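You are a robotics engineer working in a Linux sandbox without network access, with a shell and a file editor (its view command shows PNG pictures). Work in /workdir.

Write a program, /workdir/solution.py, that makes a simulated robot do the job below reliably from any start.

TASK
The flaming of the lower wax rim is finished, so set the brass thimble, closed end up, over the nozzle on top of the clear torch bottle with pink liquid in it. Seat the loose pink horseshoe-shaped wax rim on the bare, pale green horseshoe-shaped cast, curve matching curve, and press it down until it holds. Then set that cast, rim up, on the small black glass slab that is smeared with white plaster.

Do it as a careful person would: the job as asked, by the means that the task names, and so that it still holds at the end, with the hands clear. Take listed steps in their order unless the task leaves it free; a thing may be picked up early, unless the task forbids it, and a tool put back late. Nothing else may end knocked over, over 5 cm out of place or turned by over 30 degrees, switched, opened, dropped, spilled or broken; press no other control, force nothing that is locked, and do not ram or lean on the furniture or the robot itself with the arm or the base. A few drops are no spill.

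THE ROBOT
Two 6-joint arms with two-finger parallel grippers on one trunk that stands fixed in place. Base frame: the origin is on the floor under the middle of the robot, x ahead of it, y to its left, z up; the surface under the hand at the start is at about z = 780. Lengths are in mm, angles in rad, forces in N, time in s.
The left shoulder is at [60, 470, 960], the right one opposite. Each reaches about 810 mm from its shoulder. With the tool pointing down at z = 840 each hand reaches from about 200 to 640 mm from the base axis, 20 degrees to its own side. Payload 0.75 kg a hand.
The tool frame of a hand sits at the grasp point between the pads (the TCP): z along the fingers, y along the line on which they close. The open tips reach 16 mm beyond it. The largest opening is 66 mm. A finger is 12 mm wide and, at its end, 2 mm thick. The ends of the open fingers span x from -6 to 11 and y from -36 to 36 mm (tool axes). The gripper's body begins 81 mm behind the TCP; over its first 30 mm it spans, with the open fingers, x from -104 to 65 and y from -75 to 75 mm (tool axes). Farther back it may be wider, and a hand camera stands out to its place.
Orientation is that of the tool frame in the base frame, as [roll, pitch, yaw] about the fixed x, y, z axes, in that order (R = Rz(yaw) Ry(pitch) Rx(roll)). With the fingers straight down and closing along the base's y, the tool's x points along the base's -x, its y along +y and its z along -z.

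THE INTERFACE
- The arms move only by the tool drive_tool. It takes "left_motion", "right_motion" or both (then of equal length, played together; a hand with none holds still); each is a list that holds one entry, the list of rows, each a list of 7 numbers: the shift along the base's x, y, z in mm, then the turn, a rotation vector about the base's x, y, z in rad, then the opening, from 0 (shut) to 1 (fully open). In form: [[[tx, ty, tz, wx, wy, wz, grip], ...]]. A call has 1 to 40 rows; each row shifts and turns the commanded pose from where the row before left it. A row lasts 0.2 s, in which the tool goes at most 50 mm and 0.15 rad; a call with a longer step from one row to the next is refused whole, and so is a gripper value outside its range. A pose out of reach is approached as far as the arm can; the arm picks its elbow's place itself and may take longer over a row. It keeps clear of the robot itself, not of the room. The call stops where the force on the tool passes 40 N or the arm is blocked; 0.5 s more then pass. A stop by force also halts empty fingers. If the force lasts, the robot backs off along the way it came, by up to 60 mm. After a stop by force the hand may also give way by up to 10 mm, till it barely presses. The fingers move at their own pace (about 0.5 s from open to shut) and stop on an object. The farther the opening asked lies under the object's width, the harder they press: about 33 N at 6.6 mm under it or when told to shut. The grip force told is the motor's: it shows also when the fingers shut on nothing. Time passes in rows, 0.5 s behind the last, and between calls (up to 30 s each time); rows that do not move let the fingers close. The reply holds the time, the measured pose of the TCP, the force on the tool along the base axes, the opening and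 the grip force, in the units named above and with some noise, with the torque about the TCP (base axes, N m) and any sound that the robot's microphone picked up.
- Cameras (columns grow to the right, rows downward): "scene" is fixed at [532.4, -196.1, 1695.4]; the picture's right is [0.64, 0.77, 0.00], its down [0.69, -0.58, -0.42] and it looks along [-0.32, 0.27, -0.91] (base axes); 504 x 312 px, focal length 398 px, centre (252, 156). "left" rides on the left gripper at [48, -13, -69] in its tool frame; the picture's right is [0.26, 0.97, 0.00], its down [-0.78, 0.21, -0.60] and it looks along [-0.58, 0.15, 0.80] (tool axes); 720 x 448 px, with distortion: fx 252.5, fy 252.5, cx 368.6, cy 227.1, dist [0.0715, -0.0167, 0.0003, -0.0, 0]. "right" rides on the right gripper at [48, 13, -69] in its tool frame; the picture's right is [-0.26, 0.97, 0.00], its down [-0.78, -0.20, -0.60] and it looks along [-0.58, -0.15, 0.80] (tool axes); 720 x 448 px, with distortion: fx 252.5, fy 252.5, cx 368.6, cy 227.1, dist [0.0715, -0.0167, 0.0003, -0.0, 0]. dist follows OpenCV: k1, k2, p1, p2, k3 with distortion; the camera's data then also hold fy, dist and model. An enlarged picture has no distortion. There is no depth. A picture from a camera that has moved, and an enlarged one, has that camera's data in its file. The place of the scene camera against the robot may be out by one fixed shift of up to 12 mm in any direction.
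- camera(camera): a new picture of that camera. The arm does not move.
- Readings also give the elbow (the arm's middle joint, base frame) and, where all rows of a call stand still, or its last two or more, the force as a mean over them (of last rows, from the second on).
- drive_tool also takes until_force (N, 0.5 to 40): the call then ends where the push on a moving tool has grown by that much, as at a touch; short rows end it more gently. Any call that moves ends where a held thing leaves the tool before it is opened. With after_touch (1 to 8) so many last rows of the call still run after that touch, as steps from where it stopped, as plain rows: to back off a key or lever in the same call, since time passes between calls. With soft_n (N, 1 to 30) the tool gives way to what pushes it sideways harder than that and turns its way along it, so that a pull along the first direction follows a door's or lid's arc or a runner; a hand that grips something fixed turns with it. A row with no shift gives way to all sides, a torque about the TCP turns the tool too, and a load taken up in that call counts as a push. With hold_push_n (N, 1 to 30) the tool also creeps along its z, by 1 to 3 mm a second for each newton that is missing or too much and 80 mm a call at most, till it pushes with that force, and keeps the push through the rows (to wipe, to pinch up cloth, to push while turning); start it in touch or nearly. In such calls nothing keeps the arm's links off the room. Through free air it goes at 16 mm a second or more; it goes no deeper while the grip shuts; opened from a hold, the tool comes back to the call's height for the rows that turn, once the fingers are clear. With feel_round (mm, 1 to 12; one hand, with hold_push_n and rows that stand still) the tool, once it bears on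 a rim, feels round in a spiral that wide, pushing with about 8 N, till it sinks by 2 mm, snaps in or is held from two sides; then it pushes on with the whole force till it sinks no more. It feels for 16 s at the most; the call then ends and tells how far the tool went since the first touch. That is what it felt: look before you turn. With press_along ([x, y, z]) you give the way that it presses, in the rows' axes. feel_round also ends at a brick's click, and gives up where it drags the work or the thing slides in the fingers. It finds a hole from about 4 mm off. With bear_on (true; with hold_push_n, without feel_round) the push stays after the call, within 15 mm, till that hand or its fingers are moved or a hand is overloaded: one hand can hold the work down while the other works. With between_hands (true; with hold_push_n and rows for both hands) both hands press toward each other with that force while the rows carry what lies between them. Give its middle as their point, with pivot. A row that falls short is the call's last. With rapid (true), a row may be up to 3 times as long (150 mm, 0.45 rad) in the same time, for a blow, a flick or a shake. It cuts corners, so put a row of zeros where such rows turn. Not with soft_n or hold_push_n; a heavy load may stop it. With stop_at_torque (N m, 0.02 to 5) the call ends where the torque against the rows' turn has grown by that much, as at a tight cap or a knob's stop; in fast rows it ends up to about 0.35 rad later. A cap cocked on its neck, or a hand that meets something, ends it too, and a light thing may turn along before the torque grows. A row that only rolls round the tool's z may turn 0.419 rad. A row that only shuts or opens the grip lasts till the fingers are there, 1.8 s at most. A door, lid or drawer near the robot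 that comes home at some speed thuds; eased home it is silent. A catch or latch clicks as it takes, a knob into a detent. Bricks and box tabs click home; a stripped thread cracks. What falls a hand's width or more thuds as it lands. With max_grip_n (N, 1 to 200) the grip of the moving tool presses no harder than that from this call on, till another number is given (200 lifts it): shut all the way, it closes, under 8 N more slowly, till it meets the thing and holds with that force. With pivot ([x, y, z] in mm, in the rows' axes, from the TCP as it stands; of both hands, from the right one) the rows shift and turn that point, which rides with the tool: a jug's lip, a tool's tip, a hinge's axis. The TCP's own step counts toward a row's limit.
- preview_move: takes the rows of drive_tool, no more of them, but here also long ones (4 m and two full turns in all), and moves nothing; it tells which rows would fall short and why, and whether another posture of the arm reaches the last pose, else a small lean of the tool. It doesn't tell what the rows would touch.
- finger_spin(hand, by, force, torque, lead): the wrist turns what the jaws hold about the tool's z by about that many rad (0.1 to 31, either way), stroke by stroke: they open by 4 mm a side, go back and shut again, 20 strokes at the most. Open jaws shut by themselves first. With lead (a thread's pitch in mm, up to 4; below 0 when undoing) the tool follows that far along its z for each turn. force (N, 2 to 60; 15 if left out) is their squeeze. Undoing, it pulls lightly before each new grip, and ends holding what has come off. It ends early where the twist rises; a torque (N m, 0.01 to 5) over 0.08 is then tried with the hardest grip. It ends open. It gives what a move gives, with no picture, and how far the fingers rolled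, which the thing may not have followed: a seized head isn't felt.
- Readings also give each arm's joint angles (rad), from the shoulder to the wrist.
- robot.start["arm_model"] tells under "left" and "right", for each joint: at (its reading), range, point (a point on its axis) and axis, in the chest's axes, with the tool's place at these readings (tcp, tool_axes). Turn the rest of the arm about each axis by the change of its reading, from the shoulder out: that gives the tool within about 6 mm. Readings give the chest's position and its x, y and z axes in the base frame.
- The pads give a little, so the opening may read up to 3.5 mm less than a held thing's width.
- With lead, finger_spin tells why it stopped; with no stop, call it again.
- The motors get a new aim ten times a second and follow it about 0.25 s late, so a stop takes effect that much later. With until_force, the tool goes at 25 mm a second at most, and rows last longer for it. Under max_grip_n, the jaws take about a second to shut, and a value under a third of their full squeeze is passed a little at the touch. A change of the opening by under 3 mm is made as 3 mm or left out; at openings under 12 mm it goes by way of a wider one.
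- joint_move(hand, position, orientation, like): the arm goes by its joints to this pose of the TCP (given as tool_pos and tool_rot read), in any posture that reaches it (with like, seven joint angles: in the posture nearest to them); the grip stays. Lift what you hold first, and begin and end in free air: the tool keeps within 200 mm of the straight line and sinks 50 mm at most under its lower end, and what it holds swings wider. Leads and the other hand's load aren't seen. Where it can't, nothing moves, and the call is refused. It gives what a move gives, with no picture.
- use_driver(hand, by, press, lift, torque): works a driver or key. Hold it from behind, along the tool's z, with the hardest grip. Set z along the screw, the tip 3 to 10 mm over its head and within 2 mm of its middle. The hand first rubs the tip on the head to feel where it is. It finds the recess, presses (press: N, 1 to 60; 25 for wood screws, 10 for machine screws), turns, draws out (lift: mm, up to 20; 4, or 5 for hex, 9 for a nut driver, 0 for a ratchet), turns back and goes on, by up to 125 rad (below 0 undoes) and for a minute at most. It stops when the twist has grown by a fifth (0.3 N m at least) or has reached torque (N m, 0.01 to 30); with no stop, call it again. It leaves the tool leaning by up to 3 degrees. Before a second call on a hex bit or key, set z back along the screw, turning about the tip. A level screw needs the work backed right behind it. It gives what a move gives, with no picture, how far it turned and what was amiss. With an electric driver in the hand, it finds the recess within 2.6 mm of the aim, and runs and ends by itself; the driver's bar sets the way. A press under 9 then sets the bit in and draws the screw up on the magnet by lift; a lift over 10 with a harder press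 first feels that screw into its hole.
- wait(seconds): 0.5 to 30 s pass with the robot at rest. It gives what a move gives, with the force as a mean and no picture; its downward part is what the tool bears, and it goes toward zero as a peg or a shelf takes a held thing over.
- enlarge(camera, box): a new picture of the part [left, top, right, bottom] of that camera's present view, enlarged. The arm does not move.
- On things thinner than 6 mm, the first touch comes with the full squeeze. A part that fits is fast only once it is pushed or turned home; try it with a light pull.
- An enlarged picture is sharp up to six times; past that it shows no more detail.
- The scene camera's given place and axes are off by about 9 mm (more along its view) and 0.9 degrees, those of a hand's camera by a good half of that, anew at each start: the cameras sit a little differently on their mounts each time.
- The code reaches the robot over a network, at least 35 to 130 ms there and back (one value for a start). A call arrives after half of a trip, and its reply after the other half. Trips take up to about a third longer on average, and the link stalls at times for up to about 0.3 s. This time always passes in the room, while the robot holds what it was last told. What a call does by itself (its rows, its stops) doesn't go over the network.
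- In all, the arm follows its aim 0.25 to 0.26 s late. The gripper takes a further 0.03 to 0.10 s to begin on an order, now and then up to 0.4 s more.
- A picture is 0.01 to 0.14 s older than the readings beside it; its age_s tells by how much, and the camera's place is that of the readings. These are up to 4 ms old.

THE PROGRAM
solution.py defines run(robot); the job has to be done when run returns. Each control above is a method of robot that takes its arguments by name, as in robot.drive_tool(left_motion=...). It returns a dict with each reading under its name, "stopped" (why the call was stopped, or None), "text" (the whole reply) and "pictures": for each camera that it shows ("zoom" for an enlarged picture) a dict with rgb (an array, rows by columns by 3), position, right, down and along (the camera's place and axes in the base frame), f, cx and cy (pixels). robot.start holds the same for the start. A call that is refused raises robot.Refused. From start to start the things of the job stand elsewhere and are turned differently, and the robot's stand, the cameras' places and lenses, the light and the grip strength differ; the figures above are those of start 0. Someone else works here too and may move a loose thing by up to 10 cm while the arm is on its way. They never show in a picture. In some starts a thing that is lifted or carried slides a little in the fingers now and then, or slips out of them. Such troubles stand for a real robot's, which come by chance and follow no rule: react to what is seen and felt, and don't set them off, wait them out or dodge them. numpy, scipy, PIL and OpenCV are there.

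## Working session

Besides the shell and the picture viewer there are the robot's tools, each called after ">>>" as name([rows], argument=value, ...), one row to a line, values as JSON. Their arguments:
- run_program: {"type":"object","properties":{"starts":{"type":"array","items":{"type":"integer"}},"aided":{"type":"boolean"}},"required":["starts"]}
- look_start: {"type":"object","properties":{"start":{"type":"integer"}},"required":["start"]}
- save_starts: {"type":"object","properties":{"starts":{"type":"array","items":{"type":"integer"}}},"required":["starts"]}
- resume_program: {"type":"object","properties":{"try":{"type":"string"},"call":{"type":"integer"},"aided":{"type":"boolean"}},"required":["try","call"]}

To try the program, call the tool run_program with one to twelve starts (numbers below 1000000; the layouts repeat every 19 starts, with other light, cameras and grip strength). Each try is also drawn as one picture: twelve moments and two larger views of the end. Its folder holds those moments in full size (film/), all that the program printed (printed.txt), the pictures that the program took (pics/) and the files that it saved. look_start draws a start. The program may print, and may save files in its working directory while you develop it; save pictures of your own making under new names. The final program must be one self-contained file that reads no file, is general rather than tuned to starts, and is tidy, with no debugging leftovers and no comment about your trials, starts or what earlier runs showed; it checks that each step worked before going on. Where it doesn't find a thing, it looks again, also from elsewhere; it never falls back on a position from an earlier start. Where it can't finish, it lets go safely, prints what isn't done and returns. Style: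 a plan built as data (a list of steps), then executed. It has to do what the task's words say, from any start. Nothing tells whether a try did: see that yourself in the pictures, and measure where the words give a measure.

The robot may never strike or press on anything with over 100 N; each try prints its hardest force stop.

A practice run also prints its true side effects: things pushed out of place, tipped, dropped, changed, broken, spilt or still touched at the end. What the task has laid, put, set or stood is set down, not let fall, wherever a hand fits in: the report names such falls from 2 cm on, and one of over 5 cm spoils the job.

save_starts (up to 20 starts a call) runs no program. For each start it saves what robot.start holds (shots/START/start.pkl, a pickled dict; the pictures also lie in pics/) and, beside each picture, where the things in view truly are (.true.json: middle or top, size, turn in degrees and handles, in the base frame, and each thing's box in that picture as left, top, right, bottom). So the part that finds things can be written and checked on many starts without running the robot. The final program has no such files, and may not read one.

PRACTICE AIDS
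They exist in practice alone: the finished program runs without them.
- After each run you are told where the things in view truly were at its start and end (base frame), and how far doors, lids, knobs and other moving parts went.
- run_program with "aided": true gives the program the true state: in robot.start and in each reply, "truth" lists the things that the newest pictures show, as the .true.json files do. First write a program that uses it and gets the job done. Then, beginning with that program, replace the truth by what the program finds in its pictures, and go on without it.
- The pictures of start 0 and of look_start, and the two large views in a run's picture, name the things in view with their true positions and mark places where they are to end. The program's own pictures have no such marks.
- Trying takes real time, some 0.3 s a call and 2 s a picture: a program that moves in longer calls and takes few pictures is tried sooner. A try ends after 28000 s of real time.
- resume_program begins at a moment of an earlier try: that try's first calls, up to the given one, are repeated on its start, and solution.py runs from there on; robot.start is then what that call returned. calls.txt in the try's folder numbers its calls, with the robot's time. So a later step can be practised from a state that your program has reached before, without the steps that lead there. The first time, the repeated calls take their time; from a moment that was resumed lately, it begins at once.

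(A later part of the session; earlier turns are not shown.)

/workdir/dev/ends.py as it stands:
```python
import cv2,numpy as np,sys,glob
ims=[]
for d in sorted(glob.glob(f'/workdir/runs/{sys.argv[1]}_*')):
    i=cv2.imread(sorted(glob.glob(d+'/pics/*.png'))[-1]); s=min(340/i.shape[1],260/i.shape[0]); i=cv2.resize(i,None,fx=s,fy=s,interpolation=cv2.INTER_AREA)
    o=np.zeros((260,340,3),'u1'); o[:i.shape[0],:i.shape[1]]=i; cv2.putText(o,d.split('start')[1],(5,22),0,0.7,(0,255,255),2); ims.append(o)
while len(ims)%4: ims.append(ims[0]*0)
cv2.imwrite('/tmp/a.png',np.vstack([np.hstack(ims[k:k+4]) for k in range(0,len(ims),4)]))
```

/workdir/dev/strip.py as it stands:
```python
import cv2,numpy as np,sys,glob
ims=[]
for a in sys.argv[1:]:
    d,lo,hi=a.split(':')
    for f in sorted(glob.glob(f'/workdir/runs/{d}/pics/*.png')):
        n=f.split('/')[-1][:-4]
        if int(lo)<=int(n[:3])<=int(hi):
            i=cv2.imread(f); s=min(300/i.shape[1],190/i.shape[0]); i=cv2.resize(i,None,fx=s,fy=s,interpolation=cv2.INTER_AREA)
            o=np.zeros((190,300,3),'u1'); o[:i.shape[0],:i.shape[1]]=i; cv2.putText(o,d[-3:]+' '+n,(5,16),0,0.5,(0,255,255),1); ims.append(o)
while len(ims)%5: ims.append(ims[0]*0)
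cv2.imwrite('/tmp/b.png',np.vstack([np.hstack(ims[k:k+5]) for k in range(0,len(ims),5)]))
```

View /tmp/a.png

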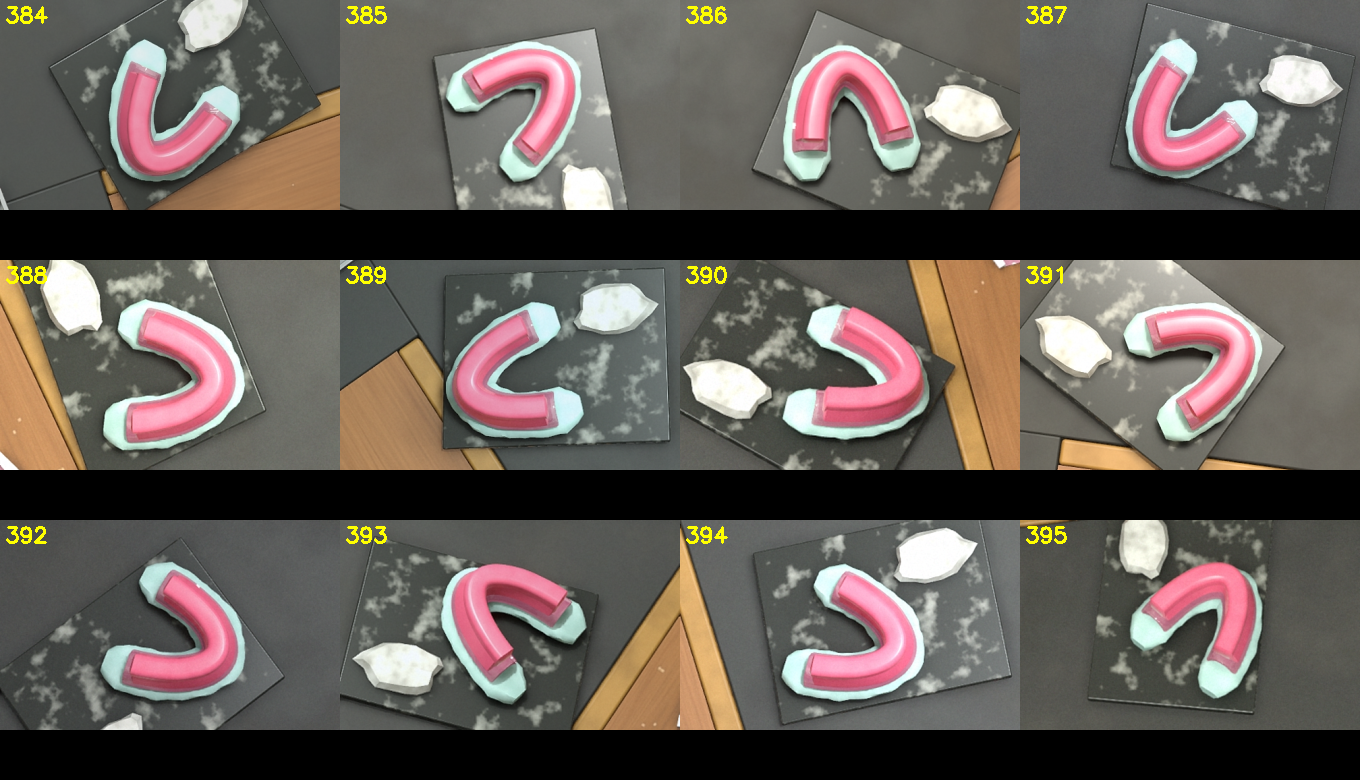

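View /tmp/b.png

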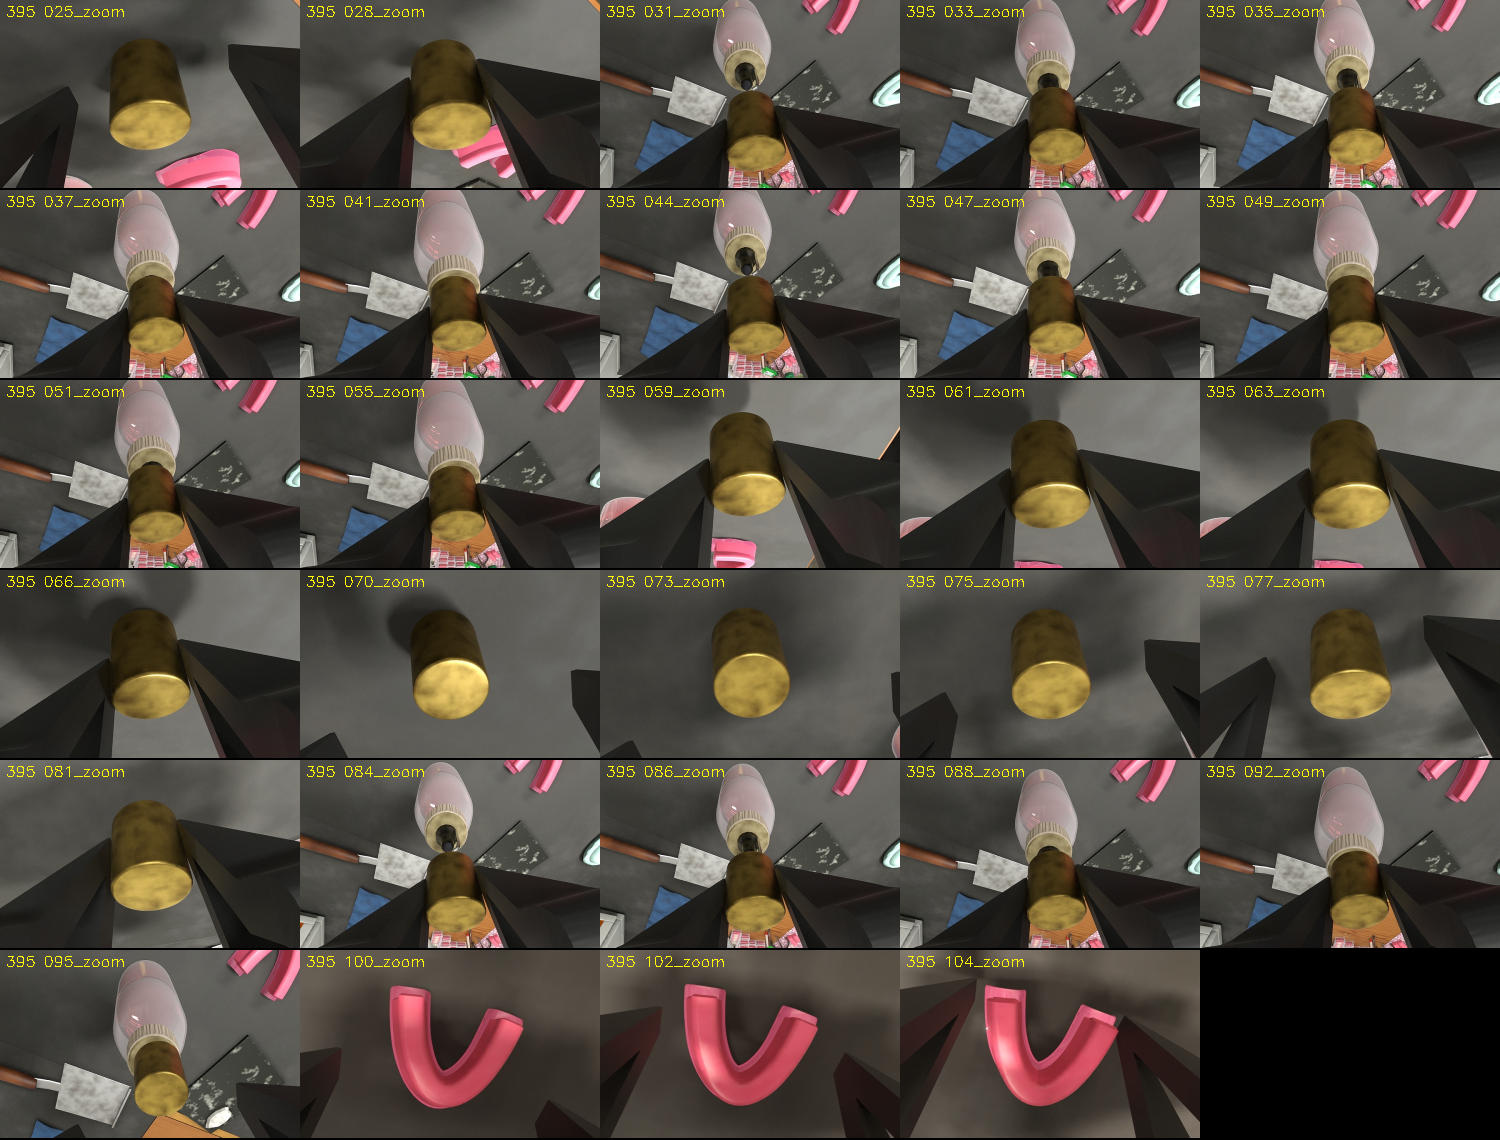

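```bash
cd /workdir && python3 dev/strip.py 070_start387:46:100 070_start390:74:105
```

```text
(no output)
```

View /tmp/b.png

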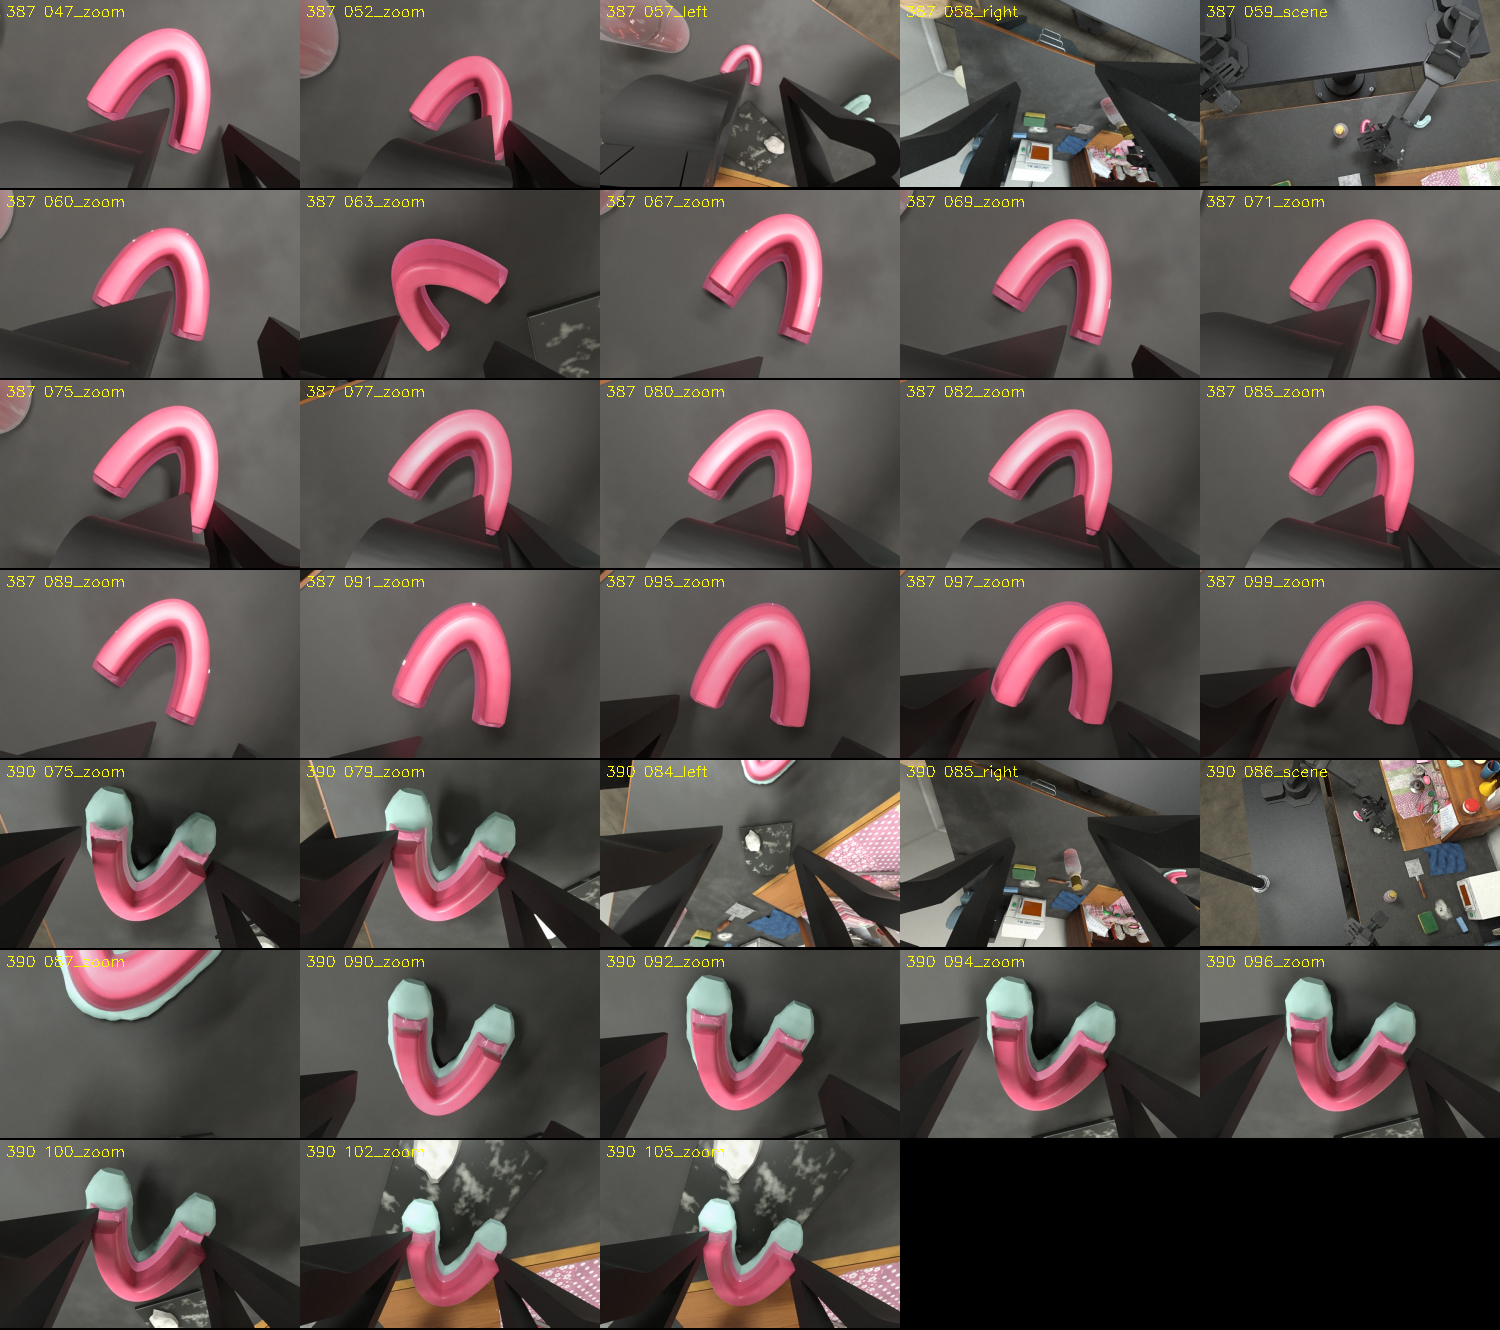

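>>> run_program(starts=[396,397,398,399,400,401,402,403,404,405,406,407])

```text
start 396: the program ran to its end; ended at 149 s after 117 calls; force stops 0; side effects: none; picture: runs/071_start396/film.png
truly, at the start (base frame, mm): tall snuffing thimble middle [451.0, -207.0, 797.0], turned -119.0 degrees; torch head middle [480.0, -110.0, 916.0], turned 72.0 degrees; lower jaw cast middle [285.0, 114.0, 791.0], turned -67.0 degrees; mixing slab middle [498.0, 76.0, 782.0], turned 24.0 degrees; lower wax rim middle [344.0, -30.0, 790.0], turned -90.0 degrees; alcohol torch middle [480.0, -110.0, 843.0], turned 72.0 degrees; plaster lump middle [519.0, 113.0, 789.0], turned 27.0 degrees; hot rim plate middle [570.0, -184.0, 789.0], turned -87.0 degrees
truly, at the end (base frame, mm): tall snuffing thimble middle [480.0, -110.0, 926.0], turned 178.0 degrees; torch head middle [480.0, -110.0, 916.0], turned 72.0 degrees; lower jaw cast middle [469.0, 65.0, 796.0], turned -127.0 degrees; mixing slab middle [498.0, 76.0, 782.0], turned 24.0 degrees; alcohol torch middle [480.0, -110.0, 843.0], turned 72.0 degrees; sponge middle [555.0, -400.0, 796.0]; lower wax rim middle [465.0, 68.0, 809.0], turned -127.0 degrees
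truly, parts that move: curing box door turns from 0 (shut) to 115 (open) degrees: 0 at the start, 0 to 0 on the way, 0 at the end; start button slides from 0 (shut) to 3 (open) mm: -0 at the start, -0 to -0 on the way, -0 at the end; kitchen scale tare button slides from 0 (shut) to 2 (open) mm: -0 at the start, -0 to -0 on the way, -0 at the end; tooth box lid turns from 0 (shut) to 170 (open) degrees: -0 at the start, -0 to -0 on the way, -0 at the end; dial turns from 0 (shut) to 355 (open) degrees: 0 at the start, 0 to 0 on the way, 0 at the end; tooth box lid turns from 0 (shut) to 170 (open) degrees: -0 at the start, -0 to -0 on the way, -0 at the end; tooth box lid turns from 0 (shut) to 170 (open) degrees: -0 at the start, -0 to -0 on the way, -0 at the end; tooth box lid turns from 0 (shut) to 170 (open) degrees: -0 at the start, -0 to -0 on the way, -0 at the end
the left hand has lost its hold
stopped in row 9 (left hand): the held thing left the tool; the commanded pose is now the measured one

start 397: the program ran to its end; ended at 119 s after 86 calls; force stops 0; side effects: none; picture: runs/071_start397/film.png
truly, at the start (base frame, mm): tall snuffing thimble middle [267.0, -206.0, 797.0], turned -113.0 degrees; torch head middle [467.0, -126.0, 916.0], turned -41.0 degrees; lower jaw cast middle [326.0, 81.0, 791.0], turned -128.0 degrees; mixing slab middle [508.0, 73.0, 782.0], turned 105.0 degrees; alcohol torch middle [467.0, -126.0, 843.0], turned -41.0 degrees; sponge middle [555.0, -400.0, 796.0]; hot rim plate middle [570.0, -184.0, 789.0], turned -87.0 degrees; lower wax rim middle [344.0, -30.0, 790.0], turned -90.0 degrees; plaster lump middle [475.0, 99.0, 789.0], turned 108.0 degrees; curing box door middle [749.0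, -323.0, 850.0], turned to 0.0 degrees (shut 0.0, open 115.0); start button middle [751.0, -408.0, 844.0], slid to -0.0 (shut 0.0, open 3.0); polishing paste bar middle [715.0, -445.0, 789.0], turned -78.0 degrees
truly, at the end (base frame, mm): tall snuffing thimble middle [466.0, -126.0, 926.0], turned 149.0 degrees; torch head middle [467.0, -126.0, 916.0], turned -41.0 degrees; lower jaw cast middle [522.0, 52.0, 796.0], turned 46.0 degrees; mixing slab middle [508.0, 73.0, 782.0], turned 105.0 degrees; alcohol torch middle [467.0, -126.0, 843.0], turned -41.0 degrees; sponge middle [555.0, -400.0, 796.0]; plaster lump middle [475.0, 99.0, 789.0], turned 108.0 degrees
truly, parts that move: curing box door turns from 0 (shut) to 115 (open) degrees: 0 at the start, 0 to 0 on the way, 0 at the end; start button slides from 0 (shut) to 3 (open) mm: -0 at the start, -0 to -0 on the way, -0 at the end; dial turns from 0 (shut) to 355 (open) degrees: 0 at the start, 0 to 0 on the way, 0 at the end; tooth box lid turns from 0 (shut) to 170 (open) degrees: -0 at the start, -0 to -0 on the way, -0 at the end; tooth box lid turns from 0 (shut) to 170 (open) degrees: -0 at the start, -0 to -0 on the way, -0 at the end; tooth box lid turns from 0 (shut) to 170 (open) degrees: -0 at the start, -0 to -0 on the way, -0 at the end; tooth box lid turns from 0 (shut) to 170 (open) degrees: -0 at the start, -0 to -0 on the way, -0 at the end; pliers handle turns from 0 (shut) to -22 (open) degrees: 0 at the start, 0 to 0 on the way, 0 at the end

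start 398: the program ran to its end; ended at 120 s after 87 calls; force stops 0; side effects: none; picture: runs/071_start398/film.png
truly, at the start (base frame, mm): tall snuffing thimble middle [254.0, 46.0, 797.0], turned 32.0 degrees; torch head middle [447.0, -186.0, 916.0], turned 89.0 degrees; lower jaw cast middle [284.0, 136.0, 791.0], turned 18.0 degrees; mixing slab middle [461.0, 71.0, 782.0], turned 1.0 degrees; lower wax rim middle [344.0, 20.0, 790.0], turned -90.0 degrees; alcohol torch middle [447.0, -186.0, 843.0], turned 89.0 degrees; plaster lump middle [495.0, 96.0, 789.0], turned 4.0 degrees; hot rim plate middle [570.0, -134.0, 789.0], turned -87.0 degrees
truly, at the end (base frame, mm): tall snuffing thimble middle [445.0, -185.0, 926.0], turned -136.0 degrees; torch head middle [447.0, -186.0, 916.0], turned 88.0 degrees; lower jaw cast middle [450.0, 56.0, 796.0], turned 61.0 degrees; mixing slab middle [461.0, 71.0, 782.0], turned 1.0 degrees; alcohol torch middle [447.0, -186.0, 843.0], turned 88.0 degrees; sponge middle [555.0, -350.0, 796.0]; lower wax rim middle [455.0, 53.0, 809.0], turned 61.0 degrees; plaster lump middle [495.0, 96.0, 789.0], turned 4.0 degrees
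truly, parts that move: curing box door turns from 0 (shut) to 115 (open) degrees: 0 at the start, 0 to 0 on the way, 0 at the end; start button slides from 0 (shut) to 3 (open) mm: -0 at the start, -0 to -0 on the way, -0 at the end; tooth box lid turns from 0 (shut) to 170 (open) degrees: -0 at the start, -0 to -0 on the way, -0 at the end; kitchen scale tare button slides from 0 (shut) to 2 (open) mm: -0 at the start, -0 to -0 on the way, -0 at the end; tooth box lid turns from 0 (shut) to 170 (open) degrees: -0 at the start, -0 to -0 on the way, -0 at the end; tooth box lid turns from 0 (shut) to 170 (open) degrees: -0 at the start, -0 to -0 on the way, -0 at the end

start 399: the program ran to its end; ended at 120 s after 90 calls; force stops 0; side effects: none; picture: runs/071_start399/film.png
truly, at the start (base frame, mm): tall snuffing thimble middle [325.0, -228.0, 797.0], turned -34.0 degrees; torch head middle [473.0, -75.0, 916.0], turned 21.0 degrees; lower jaw cast middle [295.0, 145.0, 791.0], turned -15.0 degrees; mixing slab middle [476.0, 79.0, 782.0], turned 144.0 degrees; lower wax rim middle [344.0, 20.0, 790.0], turned -90.0 degrees; plaster lump middle [434.0, 79.0, 789.0], turned 147.0 degrees; alcohol torch middle [473.0, -75.0, 843.0], turned 21.0 degrees; hot rim plate middle [570.0, -134.0, 789.0], turned -87.0 degrees
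truly, at the end (base frame, mm): tall snuffing thimble middle [471.0, -76.0, 926.0], turned 91.0 degrees; torch head middle [473.0, -75.0, 916.0], turned 21.0 degrees; lower jaw cast middle [506.0, 76.0, 796.0], turned 69.0 degrees; mixing slab middle [476.0, 79.0, 782.0], turned 144.0 degrees; plaster lump middle [434.0, 79.0, 789.0], turned 147.0 degrees; sponge middle [555.0, -350.0, 796.0]; alcohol torch middle [473.0, -75.0, 843.0], turned 21.0 degrees
truly, parts that move: curing box door turns from 0 (shut) to 115 (open) degrees: 0 at the start, 0 to 0 on the way, 0 at the end; middle drawer slides from 0 (shut) to 320 (open) mm: 0 at the start, 0 to 0 on the way, 0 at the end; start button slides from 0 (shut) to 3 (open) mm: -0 at the start, -0 to -0 on the way, -0 at the end; tooth box lid turns from 0 (shut) to 170 (open) degrees: -0 at the start, -0 to -0 on the way, -0 at the end; tooth box lid turns from 0 (shut) to 170 (open) degrees: -0 at the start, -0 to -0 on the way, -0 at the end; tooth box lid turns from 0 (shut) to 170 (open) degrees: -0 at the start, -0 to -0 on the way, -0 at the end; tooth box lid turns from 0 (shut) to 170 (open) degrees: -0 at the start, -0 to -0 on the way, -0 at the end; tooth box lid turns from 0 (shut) to 170 (open) degrees: -0 at the start, -0 to -0 on the way, -0 at the end

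start 400: the program ran to its end; ended at 126 s after 93 calls; force stops 0; side effects: none; picture: runs/071_start400/film.png
truly, at the start (base frame, mm): tall snuffing thimble middle [406.0, -63.0, 797.0], turned 179.0 degrees; torch head middle [523.0, 46.0, 916.0], turned 26.0 degrees; lower jaw cast middle [321.0, 214.0, 791.0], turned 102.0 degrees; mixing slab middle [527.0, 168.0, 782.0], turned -154.0 degrees; lower wax rim middle [394.0, 70.0, 790.0], turned -90.0 degrees; alcohol torch middle [523.0, 46.0, 843.0], turned 26.0 degrees; plaster lump middle [507.0, 130.0, 789.0], turned -151.0 degrees; hot rim plate middle [620.0, -84.0, 789.0], turned -87.0 degrees
truly, at the end (base frame, mm): tall snuffing thimble middle [523.0, 47.0, 926.0], turned 180.0 degrees; torch head middle [523.0, 46.0, 916.0], turned 26.0 degrees; lower jaw cast middle [555.0, 177.0, 796.0], turned 56.0 degrees; mixing slab middle [527.0, 168.0, 782.0], turned -154.0 degrees; plaster lump middle [507.0, 130.0, 789.0], turned -151.0 degrees; lower wax rim middle [559.0, 174.0, 809.0], turned 56.0 degrees
truly, parts that move: top drawer slides from 0 (shut) to 320 (open) mm: 0 at the start, 0 to 0 on the way, 0 at the end; curing box door turns from 0 (shut) to 115 (open) degrees: 0 at the start, 0 to 0 on the way, 0 at the end; tooth box lid turns from 0 (shut) to 170 (open) degrees: -0 at the start, -0 to -0 on the way, -0 at the end; dial turns from 0 (shut) to 355 (open) degrees: 0 at the start, 0 to 0 on the way, 0 at the end; tooth box lid turns from 0 (shut) to 170 (open) degrees: -0 at the start, -0 to -0 on the way, -0 at the end; tooth box lid turns from 0 (shut) to 170 (open) degrees: -0 at the start, -0 to -0 on the way, -0 at the end; tooth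 box lid turns from 0 (shut) to 170 (open) degrees: -0 at the start, -0 to -0 on the way, -0 at the end; tooth box lid turns from 0 (shut) to 170 (open) degrees: -0 at the start, -0 to -0 on the way, -0 at the end
the thimble did not come to rest on the torch

start 401: the program ran to its end; ended at 136 s after 102 calls; force stops 0; side effects: none; picture: runs/071_start401/film.png
truly, at the start (base frame, mm): tall snuffing thimble middle [437.0, 7.0, 797.0], turned 104.0 degrees; torch head middle [351.0, -140.0, 916.0], turned 95.0 degrees; lower jaw cast middle [334.0, 252.0, 791.0], turned 36.0 degrees; mixing slab middle [468.0, 109.0, 782.0], turned 80.0 degrees; alcohol torch middle [351.0, -140.0, 843.0], turned 95.0 degrees; lower wax rim middle [344.0, 20.0, 790.0], turned -90.0 degrees; plaster lump middle [449.0, 147.0, 789.0], turned 83.0 degrees; hot rim plate middle [570.0, -134.0, 789.0], turned -87.0 degrees
truly, at the end (base frame, mm): tall snuffing thimble middle [350.0, -141.0, 926.0], turned 84.0 degrees; torch head middle [351.0, -140.0, 916.0], turned 95.0 degrees; lower jaw cast middle [478.0, 77.0, 796.0], turned 50.0 degrees; mixing slab middle [468.0, 109.0, 782.0], turned 80.0 degrees; alcohol torch middle [351.0, -140.0, 843.0], turned 95.0 degrees; plaster lump middle [449.0, 147.0, 789.0], turned 83.0 degrees; sponge middle [555.0, -350.0, 796.0]; lower wax rim middle [482.0, 74.0, 809.0], turned 50.0 degrees
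truly, parts that move: tooth box lid turns from 0 (shut) to 170 (open) degrees: -0 at the start, -0 to -0 on the way, -0 at the end; tooth box lid turns from 0 (shut) to 170 (open) degrees: -0 at the start, -0 to -0 on the way, -0 at the end; tooth box lid turns from 0 (shut) to 170 (open) degrees: -0 at the start, -0 to -0 on the way, -0 at the end; curing box door turns from 0 (shut) to 115 (open) degrees: 0 at the start, 0 to 0 on the way, 0 at the end; pliers handle turns from 0 (shut) to -22 (open) degrees: 0 at the start, 0 to 0 on the way, 0 at the end; tooth box lid turns from 0 (shut) to 170 (open) degrees: -0 at the start, -0 to -0 on the way, -0 at the end
stopped in row 3 (left hand): the held thing left the tool; the commanded pose is now the measured one

start 402: the program ran to its end; ended at 118 s after 84 calls; force stops 0; side effects: none; picture: runs/071_start402/film.png
truly, at the start (base frame, mm): tall snuffing thimble middle [314.0, -157.0, 797.0], turned -54.0 degrees; torch head middle [441.0, -11.0, 916.0], turned 86.0 degrees; lower jaw cast middle [347.0, 173.0, 791.0], turned -15.0 degrees; mixing slab middle [490.0, 117.0, 782.0], turned -38.0 degrees; lower wax rim middle [344.0, 20.0, 790.0], turned -90.0 degrees; alcohol torch middle [441.0, -11.0, 843.0], turned 86.0 degrees; plaster lump middle [532.0, 116.0, 789.0], turned -35.0 degrees; hot rim plate middle [570.0, -134.0, 789.0], turned -87.0 degrees
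truly, at the end (base frame, mm): tall snuffing thimble middle [437.0, -12.0, 926.0], turned 48.0 degrees; torch head middle [441.0, -11.0, 916.0], turned 86.0 degrees; lower jaw cast middle [469.0, 123.0, 796.0], turned 52.0 degrees; mixing slab middle [490.0, 117.0, 782.0], turned -38.0 degrees; lower wax rim middle [473.0, 119.0, 809.0], turned 52.0 degrees; sponge middle [555.0, -350.0, 796.0]; alcohol torch middle [441.0, -11.0, 843.0], turned 86.0 degrees
truly, parts that move: tooth box lid turns from 0 (shut) to 170 (open) degrees: -0 at the start, -0 to -0 on the way, -0 at the end; tooth box lid turns from 0 (shut) to 170 (open) degrees: -0 at the start, -0 to -0 on the way, -0 at the end; tooth box lid turns from 0 (shut) to 170 (open) degrees: -0 at the start, -0 to -0 on the way, -0 at the end; tooth box lid turns from 0 (shut) to 170 (open) degrees: -0 at the start, -0 to -0 on the way, -0 at the end; pliers handle turns from 0 (shut) to -22 (open) degrees: 0 at the start, 0 to 0 on the way, 0 at the end

start 403: the program ran to its end; ended at 123 s after 79 calls; force stops 0; side effects: none; picture: runs/071_start403/film.png
truly, at the start (base frame, mm): tall snuffing thimble middle [381.0, -140.0, 797.0], turned 137.0 degrees; torch head middle [442.0, -58.0, 916.0], turned 113.0 degrees; lower jaw cast middle [359.0, 186.0, 791.0], turned -112.0 degrees; mixing slab middle [509.0, 83.0, 782.0], turned 101.0 degrees; lower wax rim middle [344.0, 20.0, 790.0], turned -90.0 degrees; plaster lump middle [478.0, 112.0, 789.0], turned 104.0 degrees; alcohol torch middle [442.0, -58.0, 843.0], turned 114.0 degrees; hot rim plate middle [570.0, -134.0, 789.0], turned -87.0 degrees
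truly, at the end (base frame, mm): tall snuffing thimble middle [441.0, -59.0, 926.0], turned 78.0 degrees; torch head middle [442.0, -58.0, 916.0], turned 114.0 degrees; lower jaw cast middle [522.0, 64.0, 796.0], turned 41.0 degrees; mixing slab middle [509.0, 83.0, 782.0], turned 101.0 degrees; alcohol torch middle [442.0, -58.0, 843.0], turned 114.0 degrees; sponge middle [555.0, -350.0, 796.0]; plaster lump middle [478.0, 112.0, 789.0], turned 104.0 degrees
truly, parts that move: curing box door turns from 0 (shut) to 115 (open) degrees: 0 at the start, 0 to 0 on the way, 0 at the end; start button slides from 0 (shut) to 3 (open) mm: -0 at the start, -0 to -0 on the way, -0 at the end; kitchen scale tare button slides from 0 (shut) to 2 (open) mm: -0 at the start, -0 to -0 on the way, -0 at the end; tooth box lid turns from 0 (shut) to 170 (open) degrees: -0 at the start, -0 to -0 on the way, -0 at the end; middle drawer slides from 0 (shut) to 320 (open) mm: 0 at the start, 0 to 0 on the way, 0 at the end; dial turns from 0 (shut) to 355 (open) degrees: 0 at the start, 0 to 0 on the way, 0 at the end; tooth box lid turns from 0 (shut) to 170 (open) degrees: -0 at the start, -0 to -0 on the way, -0 at the end; tooth box lid turns from 0 (shut) to 170 (open) degrees: -0 at the start, -0 to -0 on the way, -0 at the end

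start 404: the program ran to its end; ended at 117 s after 91 calls; force stops 0; side effects: none; picture: runs/071_start404/film.png
truly, at the start (base frame, mm): tall snuffing thimble middle [251.0, -69.0, 797.0], turned -23.0 degrees; torch head middle [466.0, -72.0, 916.0], turned -44.0 degrees; lower jaw cast middle [287.0, 270.0, 791.0], turned -82.0 degrees; mixing slab middle [474.0, 124.0, 782.0], turned 29.0 degrees; alcohol torch middle [466.0, -72.0, 843.0], turned -44.0 degrees; lower wax rim middle [344.0, 70.0, 790.0], turned -90.0 degrees; plaster lump middle [491.0, 163.0, 789.0], turned 32.0 degrees; hot rim plate middle [570.0, -84.0, 789.0], turned -87.0 degrees; wax stick middle [679.0, 293.0, 785.0], turned -117.0 degrees; wax spatula middle [684.0, 330.0, 790.0], turned -130.0 degrees
truly, at the end (base frame, mm): tall snuffing thimble middle [465.0, -72.0, 926.0], turned -122.0 degrees; torch head middle [466.0, -72.0, 916.0], turned -44.0 degrees; lower jaw cast middle [447.0, 110.0, 796.0], turned -121.0 degrees; mixing slab middle [474.0, 124.0, 782.0], turned 30.0 degrees; lower wax rim middle [443.0, 113.0, 809.0], turned -121.0 degrees; plaster lump middle [491.0, 163.0, 789.0], turned 33.0 degrees; alcohol torch middle [466.0, -72.0, 843.0], turned -44.0 degrees; sponge middle [555.0, -300.0, 796.0]
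truly, parts that move: top drawer slides from 0 (shut) to 320 (open) mm: 0 at the start, 0 to 0 on the way, 0 at the end; curing box door turns from 0 (shut) to 115 (open) degrees: 0 at the start, 0 to 0 on the way, 0 at the end; start button slides from 0 (shut) to 3 (open) mm: -0 at the start, -0 to -0 on the way, -0 at the end; dial turns from 0 (shut) to 355 (open) degrees: 0 at the start, 0 to 0 on the way, 0 at the end; tooth box lid turns from 0 (shut) to 170 (open) degrees: -0 at the start, -0 to -0 on the way, -0 at the end; tooth box lid turns from 0 (shut) to 170 (open) degrees: -0 at the start, -0 to -0 on the way, -0 at the end; tooth box lid turns from 0 (shut) to 170 (open) degrees: -0 at the start, -0 to -0 on the way, -0 at the end; tooth box lid turns from 0 (shut) to 170 (open) degrees: -0 at the start, -0 to -0 on the way, -0 at the end

start 405: the program ran to its end; ended at 120 s after 97 calls; force stops 0; side effects: none; picture: runs/071_start405/film.png
truly, at the start (base frame, mm): tall snuffing thimble middle [279.0, 17.0, 797.0], turned -81.0 degrees; torch head middle [480.0, -85.0, 916.0], turned -172.0 degrees; lower jaw cast middle [362.0, 164.0, 791.0], turned 142.0 degrees; mixing slab middle [505.0, 125.0, 782.0], turned 33.0 degrees; lower wax rim middle [344.0, 20.0, 790.0], turned -90.0 degrees; alcohol torch middle [480.0, -85.0, 843.0], turned -172.0 degrees; plaster lump middle [520.0, 164.0, 789.0], turned 36.0 degrees; hot rim plate middle [570.0, -134.0, 789.0], turned -87.0 degrees
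truly, at the end (base frame, mm): tall snuffing thimble middle [479.0, -86.0, 926.0], turned -33.0 degrees; torch head middle [480.0, -85.0, 916.0], turned -172.0 degrees; lower jaw cast middle [480.0, 109.0, 796.0], turned -117.0 degrees; mixing slab middle [505.0, 125.0, 782.0], turned 33.0 degrees; lower wax rim middle [475.0, 111.0, 809.0], turned -117.0 degrees; sponge middle [555.0, -350.0, 796.0]; alcohol torch middle [480.0, -85.0, 843.0], turned -172.0 degrees; plaster lump middle [520.0, 164.0, 789.0], turned 36.0 degrees
truly, parts that move: curing box door turns from 0 (shut) to 115 (open) degrees: 0 at the start, 0 to 0 on the way, 0 at the end; tooth box lid turns from 0 (shut) to 170 (open) degrees: -0 at the start, -0 to -0 on the way, -0 at the end; tooth box lid turns from 0 (shut) to 170 (open) degrees: -0 at the start, -0 to -0 on the way, -0 at the end; tooth box lid turns from 0 (shut) to 170 (open) degrees: -0 at the start, -0 to -0 on the way, -0 at the end; tooth box lid turns from 0 (shut) to 170 (open) degrees: -0 at the start, -0 to -0 on the way, -0 at the end; pliers handle turns from 0 (shut) to -22 (open) degrees: 0 at the start, 0 to 0 on the way, 0 at the end

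start 406: the program ran to its end; ended at 144 s after 110 calls; force stops 0; side effects: none; picture: runs/071_start406/film.png
truly, at the start (base frame, mm): tall snuffing thimble middle [319.0, -154.0, 797.0], turned -77.0 degrees; torch head middle [406.0, -32.0, 916.0], turned -10.0 degrees; lower jaw cast middle [404.0, 286.0, 791.0], turned 50.0 degrees; mixing slab middle [518.0, 140.0, 782.0], turned 68.0 degrees; alcohol torch middle [406.0, -32.0, 843.0], turned -10.0 degrees; lower wax rim middle [394.0, 70.0, 790.0], turned -90.0 degrees; plaster lump middle [507.0, 181.0, 789.0], turned 71.0 degrees; hot rim plate middle [620.0, -84.0, 789.0], turned -87.0 degrees
truly, at the end (base frame, mm): tall snuffing thimble middle [406.0, -32.0, 926.0], turned -121.0 degrees; torch head middle [406.0, -32.0, 916.0], turned -10.0 degrees; lower jaw cast middle [520.0, 107.0, 796.0], turned 38.0 degrees; mixing slab middle [518.0, 140.0, 782.0], turned 68.0 degrees; plaster lump middle [508.0, 181.0, 789.0], turned 71.0 degrees; alcohol torch middle [406.0, -32.0, 843.0], turned -10.0 degrees; lower wax rim middle [523.0, 103.0, 809.0], turned 38.0 degrees
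truly, parts that move: top drawer slides from 0 (shut) to 320 (open) mm: 0 at the start, 0 to 0 on the way, 0 at the end; middle drawer slides from 0 (shut) to 320 (open) mm: 0 at the start, 0 to 0 on the way, 0 at the end; curing box door turns from 0 (shut) to 115 (open) degrees: 0 at the start, 0 to 0 on the way, 0 at the end; tooth box lid turns from 0 (shut) to 170 (open) degrees: -0 at the start, -0 to -0 on the way, -0 at the end; tooth box lid turns from 0 (shut) to 170 (open) degrees: -0 at the start, -0 to -0 on the way, -0 at the end; pliers handle turns from 0 (shut) to -22 (open) degrees: 0 at the start, 0 to 0 on the way, 0 at the end; tooth box lid turns from 0 (shut) to 170 (open) degrees: -0 at the start, -0 to -0 on the way, -0 at the end; tooth box lid turns from 0 (shut) to 170 (open) degrees: -0 at the start, -0 to -0 on the way, -0 at the end

start 407: the program ran to its end; ended at 119 s after 87 calls; force stops 0; side effects: none; picture: runs/071_start407/film.png
truly, at the start (base frame, mm): tall snuffing thimble middle [340.0, -263.0, 797.0], turned 153.0 degrees; torch head middle [406.0, -211.0, 916.0], turned 79.0 degrees; lower jaw cast middle [302.0, 124.0, 791.0], turned 140.0 degrees; mixing slab middle [496.0, 133.0, 782.0], turned -96.0 degrees; lower wax rim middle [344.0, -30.0, 790.0], turned -90.0 degrees; alcohol torch middle [406.0, -211.0, 843.0], turned 79.0 degrees; plaster lump middle [518.0, 96.0, 789.0], turned -93.0 degrees; hot rim plate middle [570.0, -184.0, 789.0], turned -87.0 degrees
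truly, at the end (base frame, mm): tall snuffing thimble middle [405.0, -210.0, 926.0], turned 90.0 degrees; torch head middle [406.0, -211.0, 916.0], turned 79.0 degrees; lower jaw cast middle [486.0, 163.0, 796.0], turned -126.0 degrees; mixing slab middle [496.0, 133.0, 782.0], turned -96.0 degrees; alcohol torch middle [406.0, -211.0, 843.0], turned 79.0 degrees; lower wax rim middle [482.0, 166.0, 809.0], turned -126.0 degrees; sponge middle [555.0, -400.0, 796.0]; hot rim plate middle [570.0, -184.0, 789.0], turned -87.0 degrees
truly, parts that move: curing box door turns from 0 (shut) to 115 (open) degrees: 0 at the start, 0 to 0 on the way, 0 at the end; start button slides from 0 (shut) to 3 (open) mm: -0 at the start, -0 to -0 on the way, -0 at the end; tooth box lid turns from 0 (shut) to 170 (open) degrees: -0 at the start, -0 to -0 on the way, -0 at the end; pliers handle turns from 0 (shut) to -22 (open) degrees: 0 at the start, 0 to 0 on the way, 0 at the end
```

```bash
cd /workdir && python3 dev/ends.py 071; A=""; for s in 396 401; do for n in $(ls runs/071_start$s/pics | grep "scene.png" | grep -v ^000 | cut -c1-3); do n=$((10#$n)); A="$A 071_start$s:$((n-14)):$((n+6))"; done; done; echo $A; python3 dev/strip.py $A; cmp solution.py dev/final_064.py && cmp solution.py runs/071_start407/solution.py && echo same; grep -n "open(\"\|open('\|truth\|LOG\|pickle" solution.py
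```

```text
071_start396:72:92 071_start396:91:111 071_start401:75:95
same
```

View /tmp/a.png

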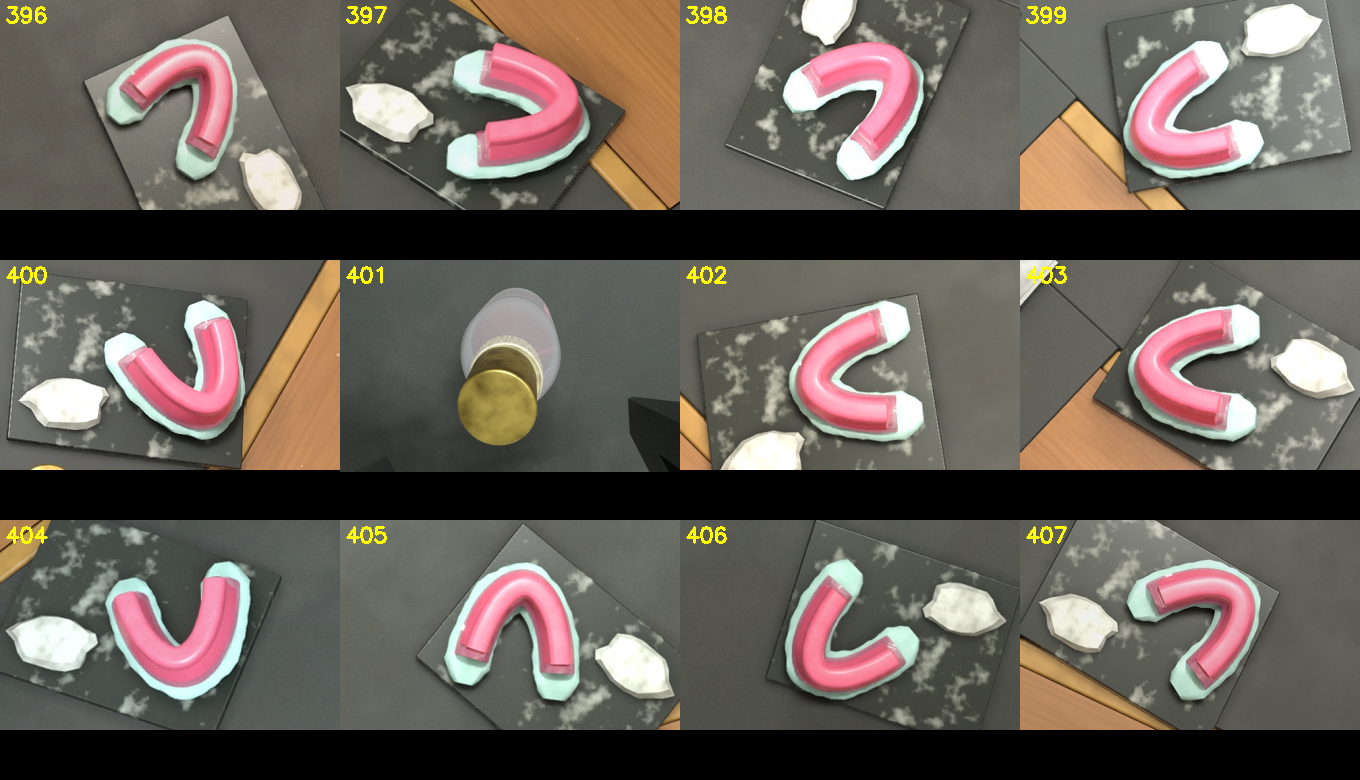

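View /tmp/b.png

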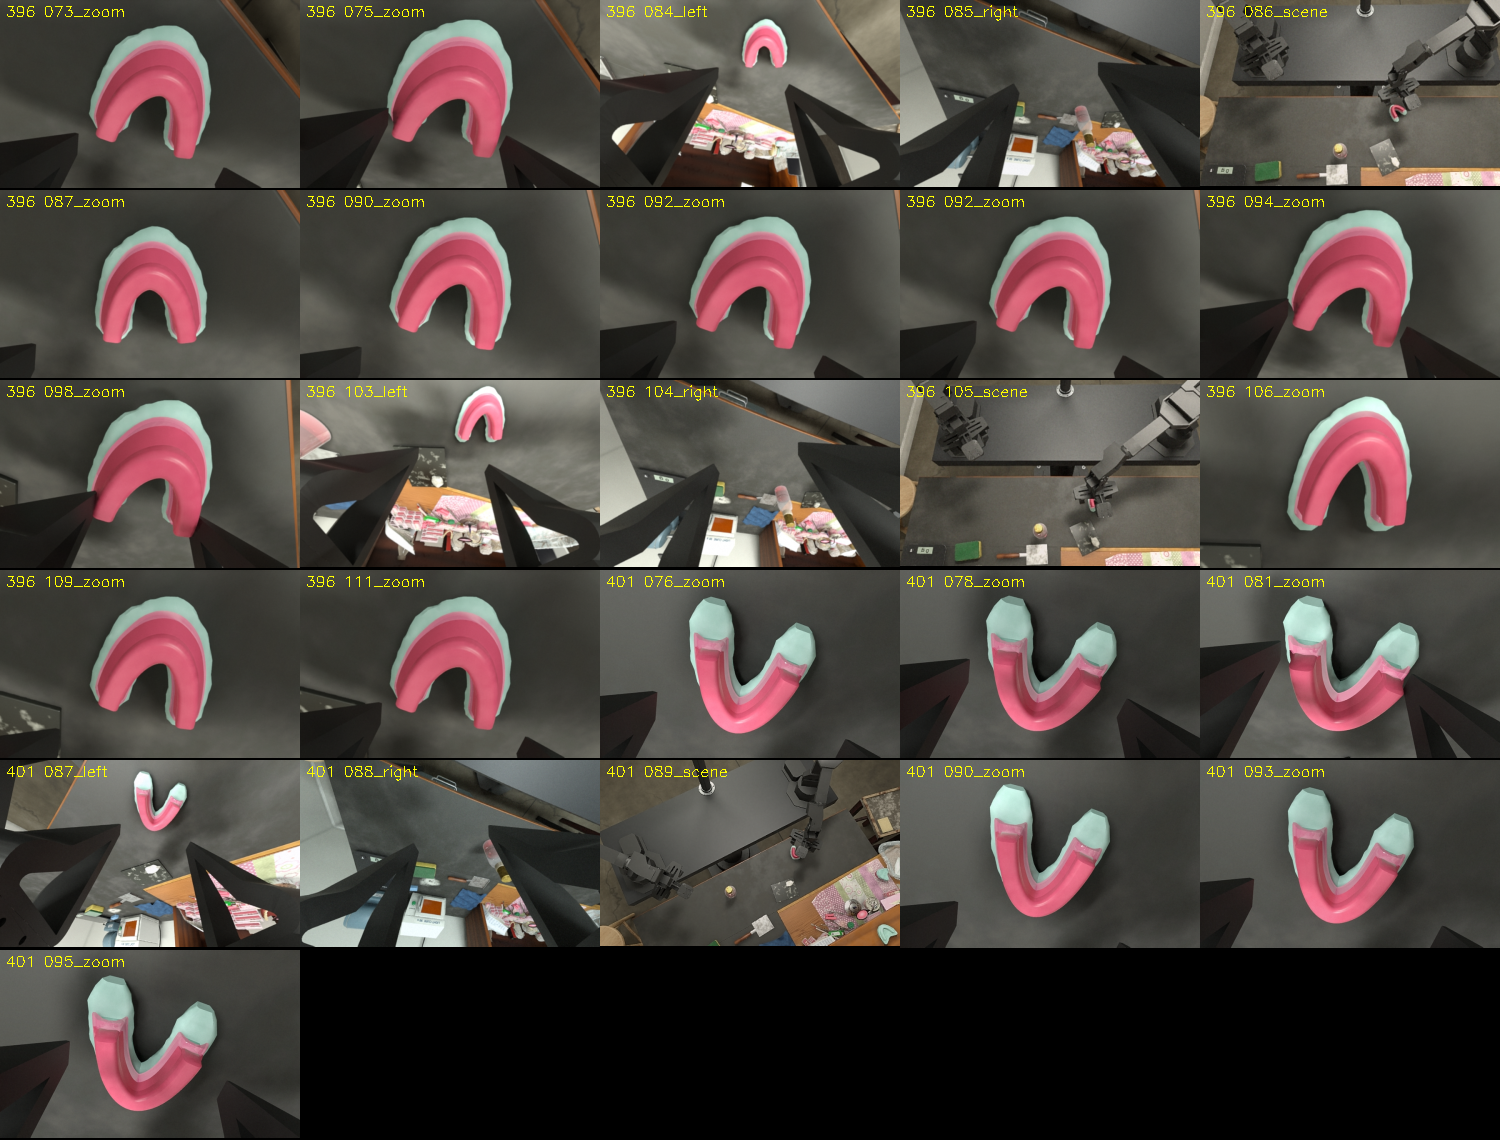

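```bash
cd /workdir && for d in runs/070_* runs/071_*; do cmp -s solution.py $d/solution.py || echo "differs: $d"; done; python3 -m py_compile solution.py && echo compiled; ls -d runs/070_* runs/071_* | wc -l; ls runs | tail -1; grep -H . runs/07[01]_*/printed.txt | cut -c1-130
```

```text
compiled
24
071_start407
runs/070_start387/printed.txt:stopped in row 1 (left hand): the held thing left the tool; the commanded pose is now the measured o
runs/070_start388/printed.txt:the thimble is not where it was
runs/070_start390/printed.txt:stopped in row 11 (left hand): the held thing left the tool; the commanded pose is now the measured 
runs/070_start393/printed.txt:the thimble is not where it was
runs/070_start395/printed.txt:the thimble is not where it was
runs/070_start395/printed.txt:the thimble did not come to rest on the torch
runs/070_start395/printed.txt:the thimble did not come to rest on the torch
runs/070_start395/printed.txt:the thimble has to be taken anew
runs/071_start396/printed.txt:the left hand has lost its hold
runs/071_start396/printed.txt:stopped in row 9 (left hand): the held thing left the tool; the commanded pose is now the measured o
runs/071_start400/printed.txt:the thimble did not come to rest on the torch
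runs/071_start401/printed.txt:stopped in row 3 (left hand): the held thing left the tool; the commanded pose is now the measured o
```

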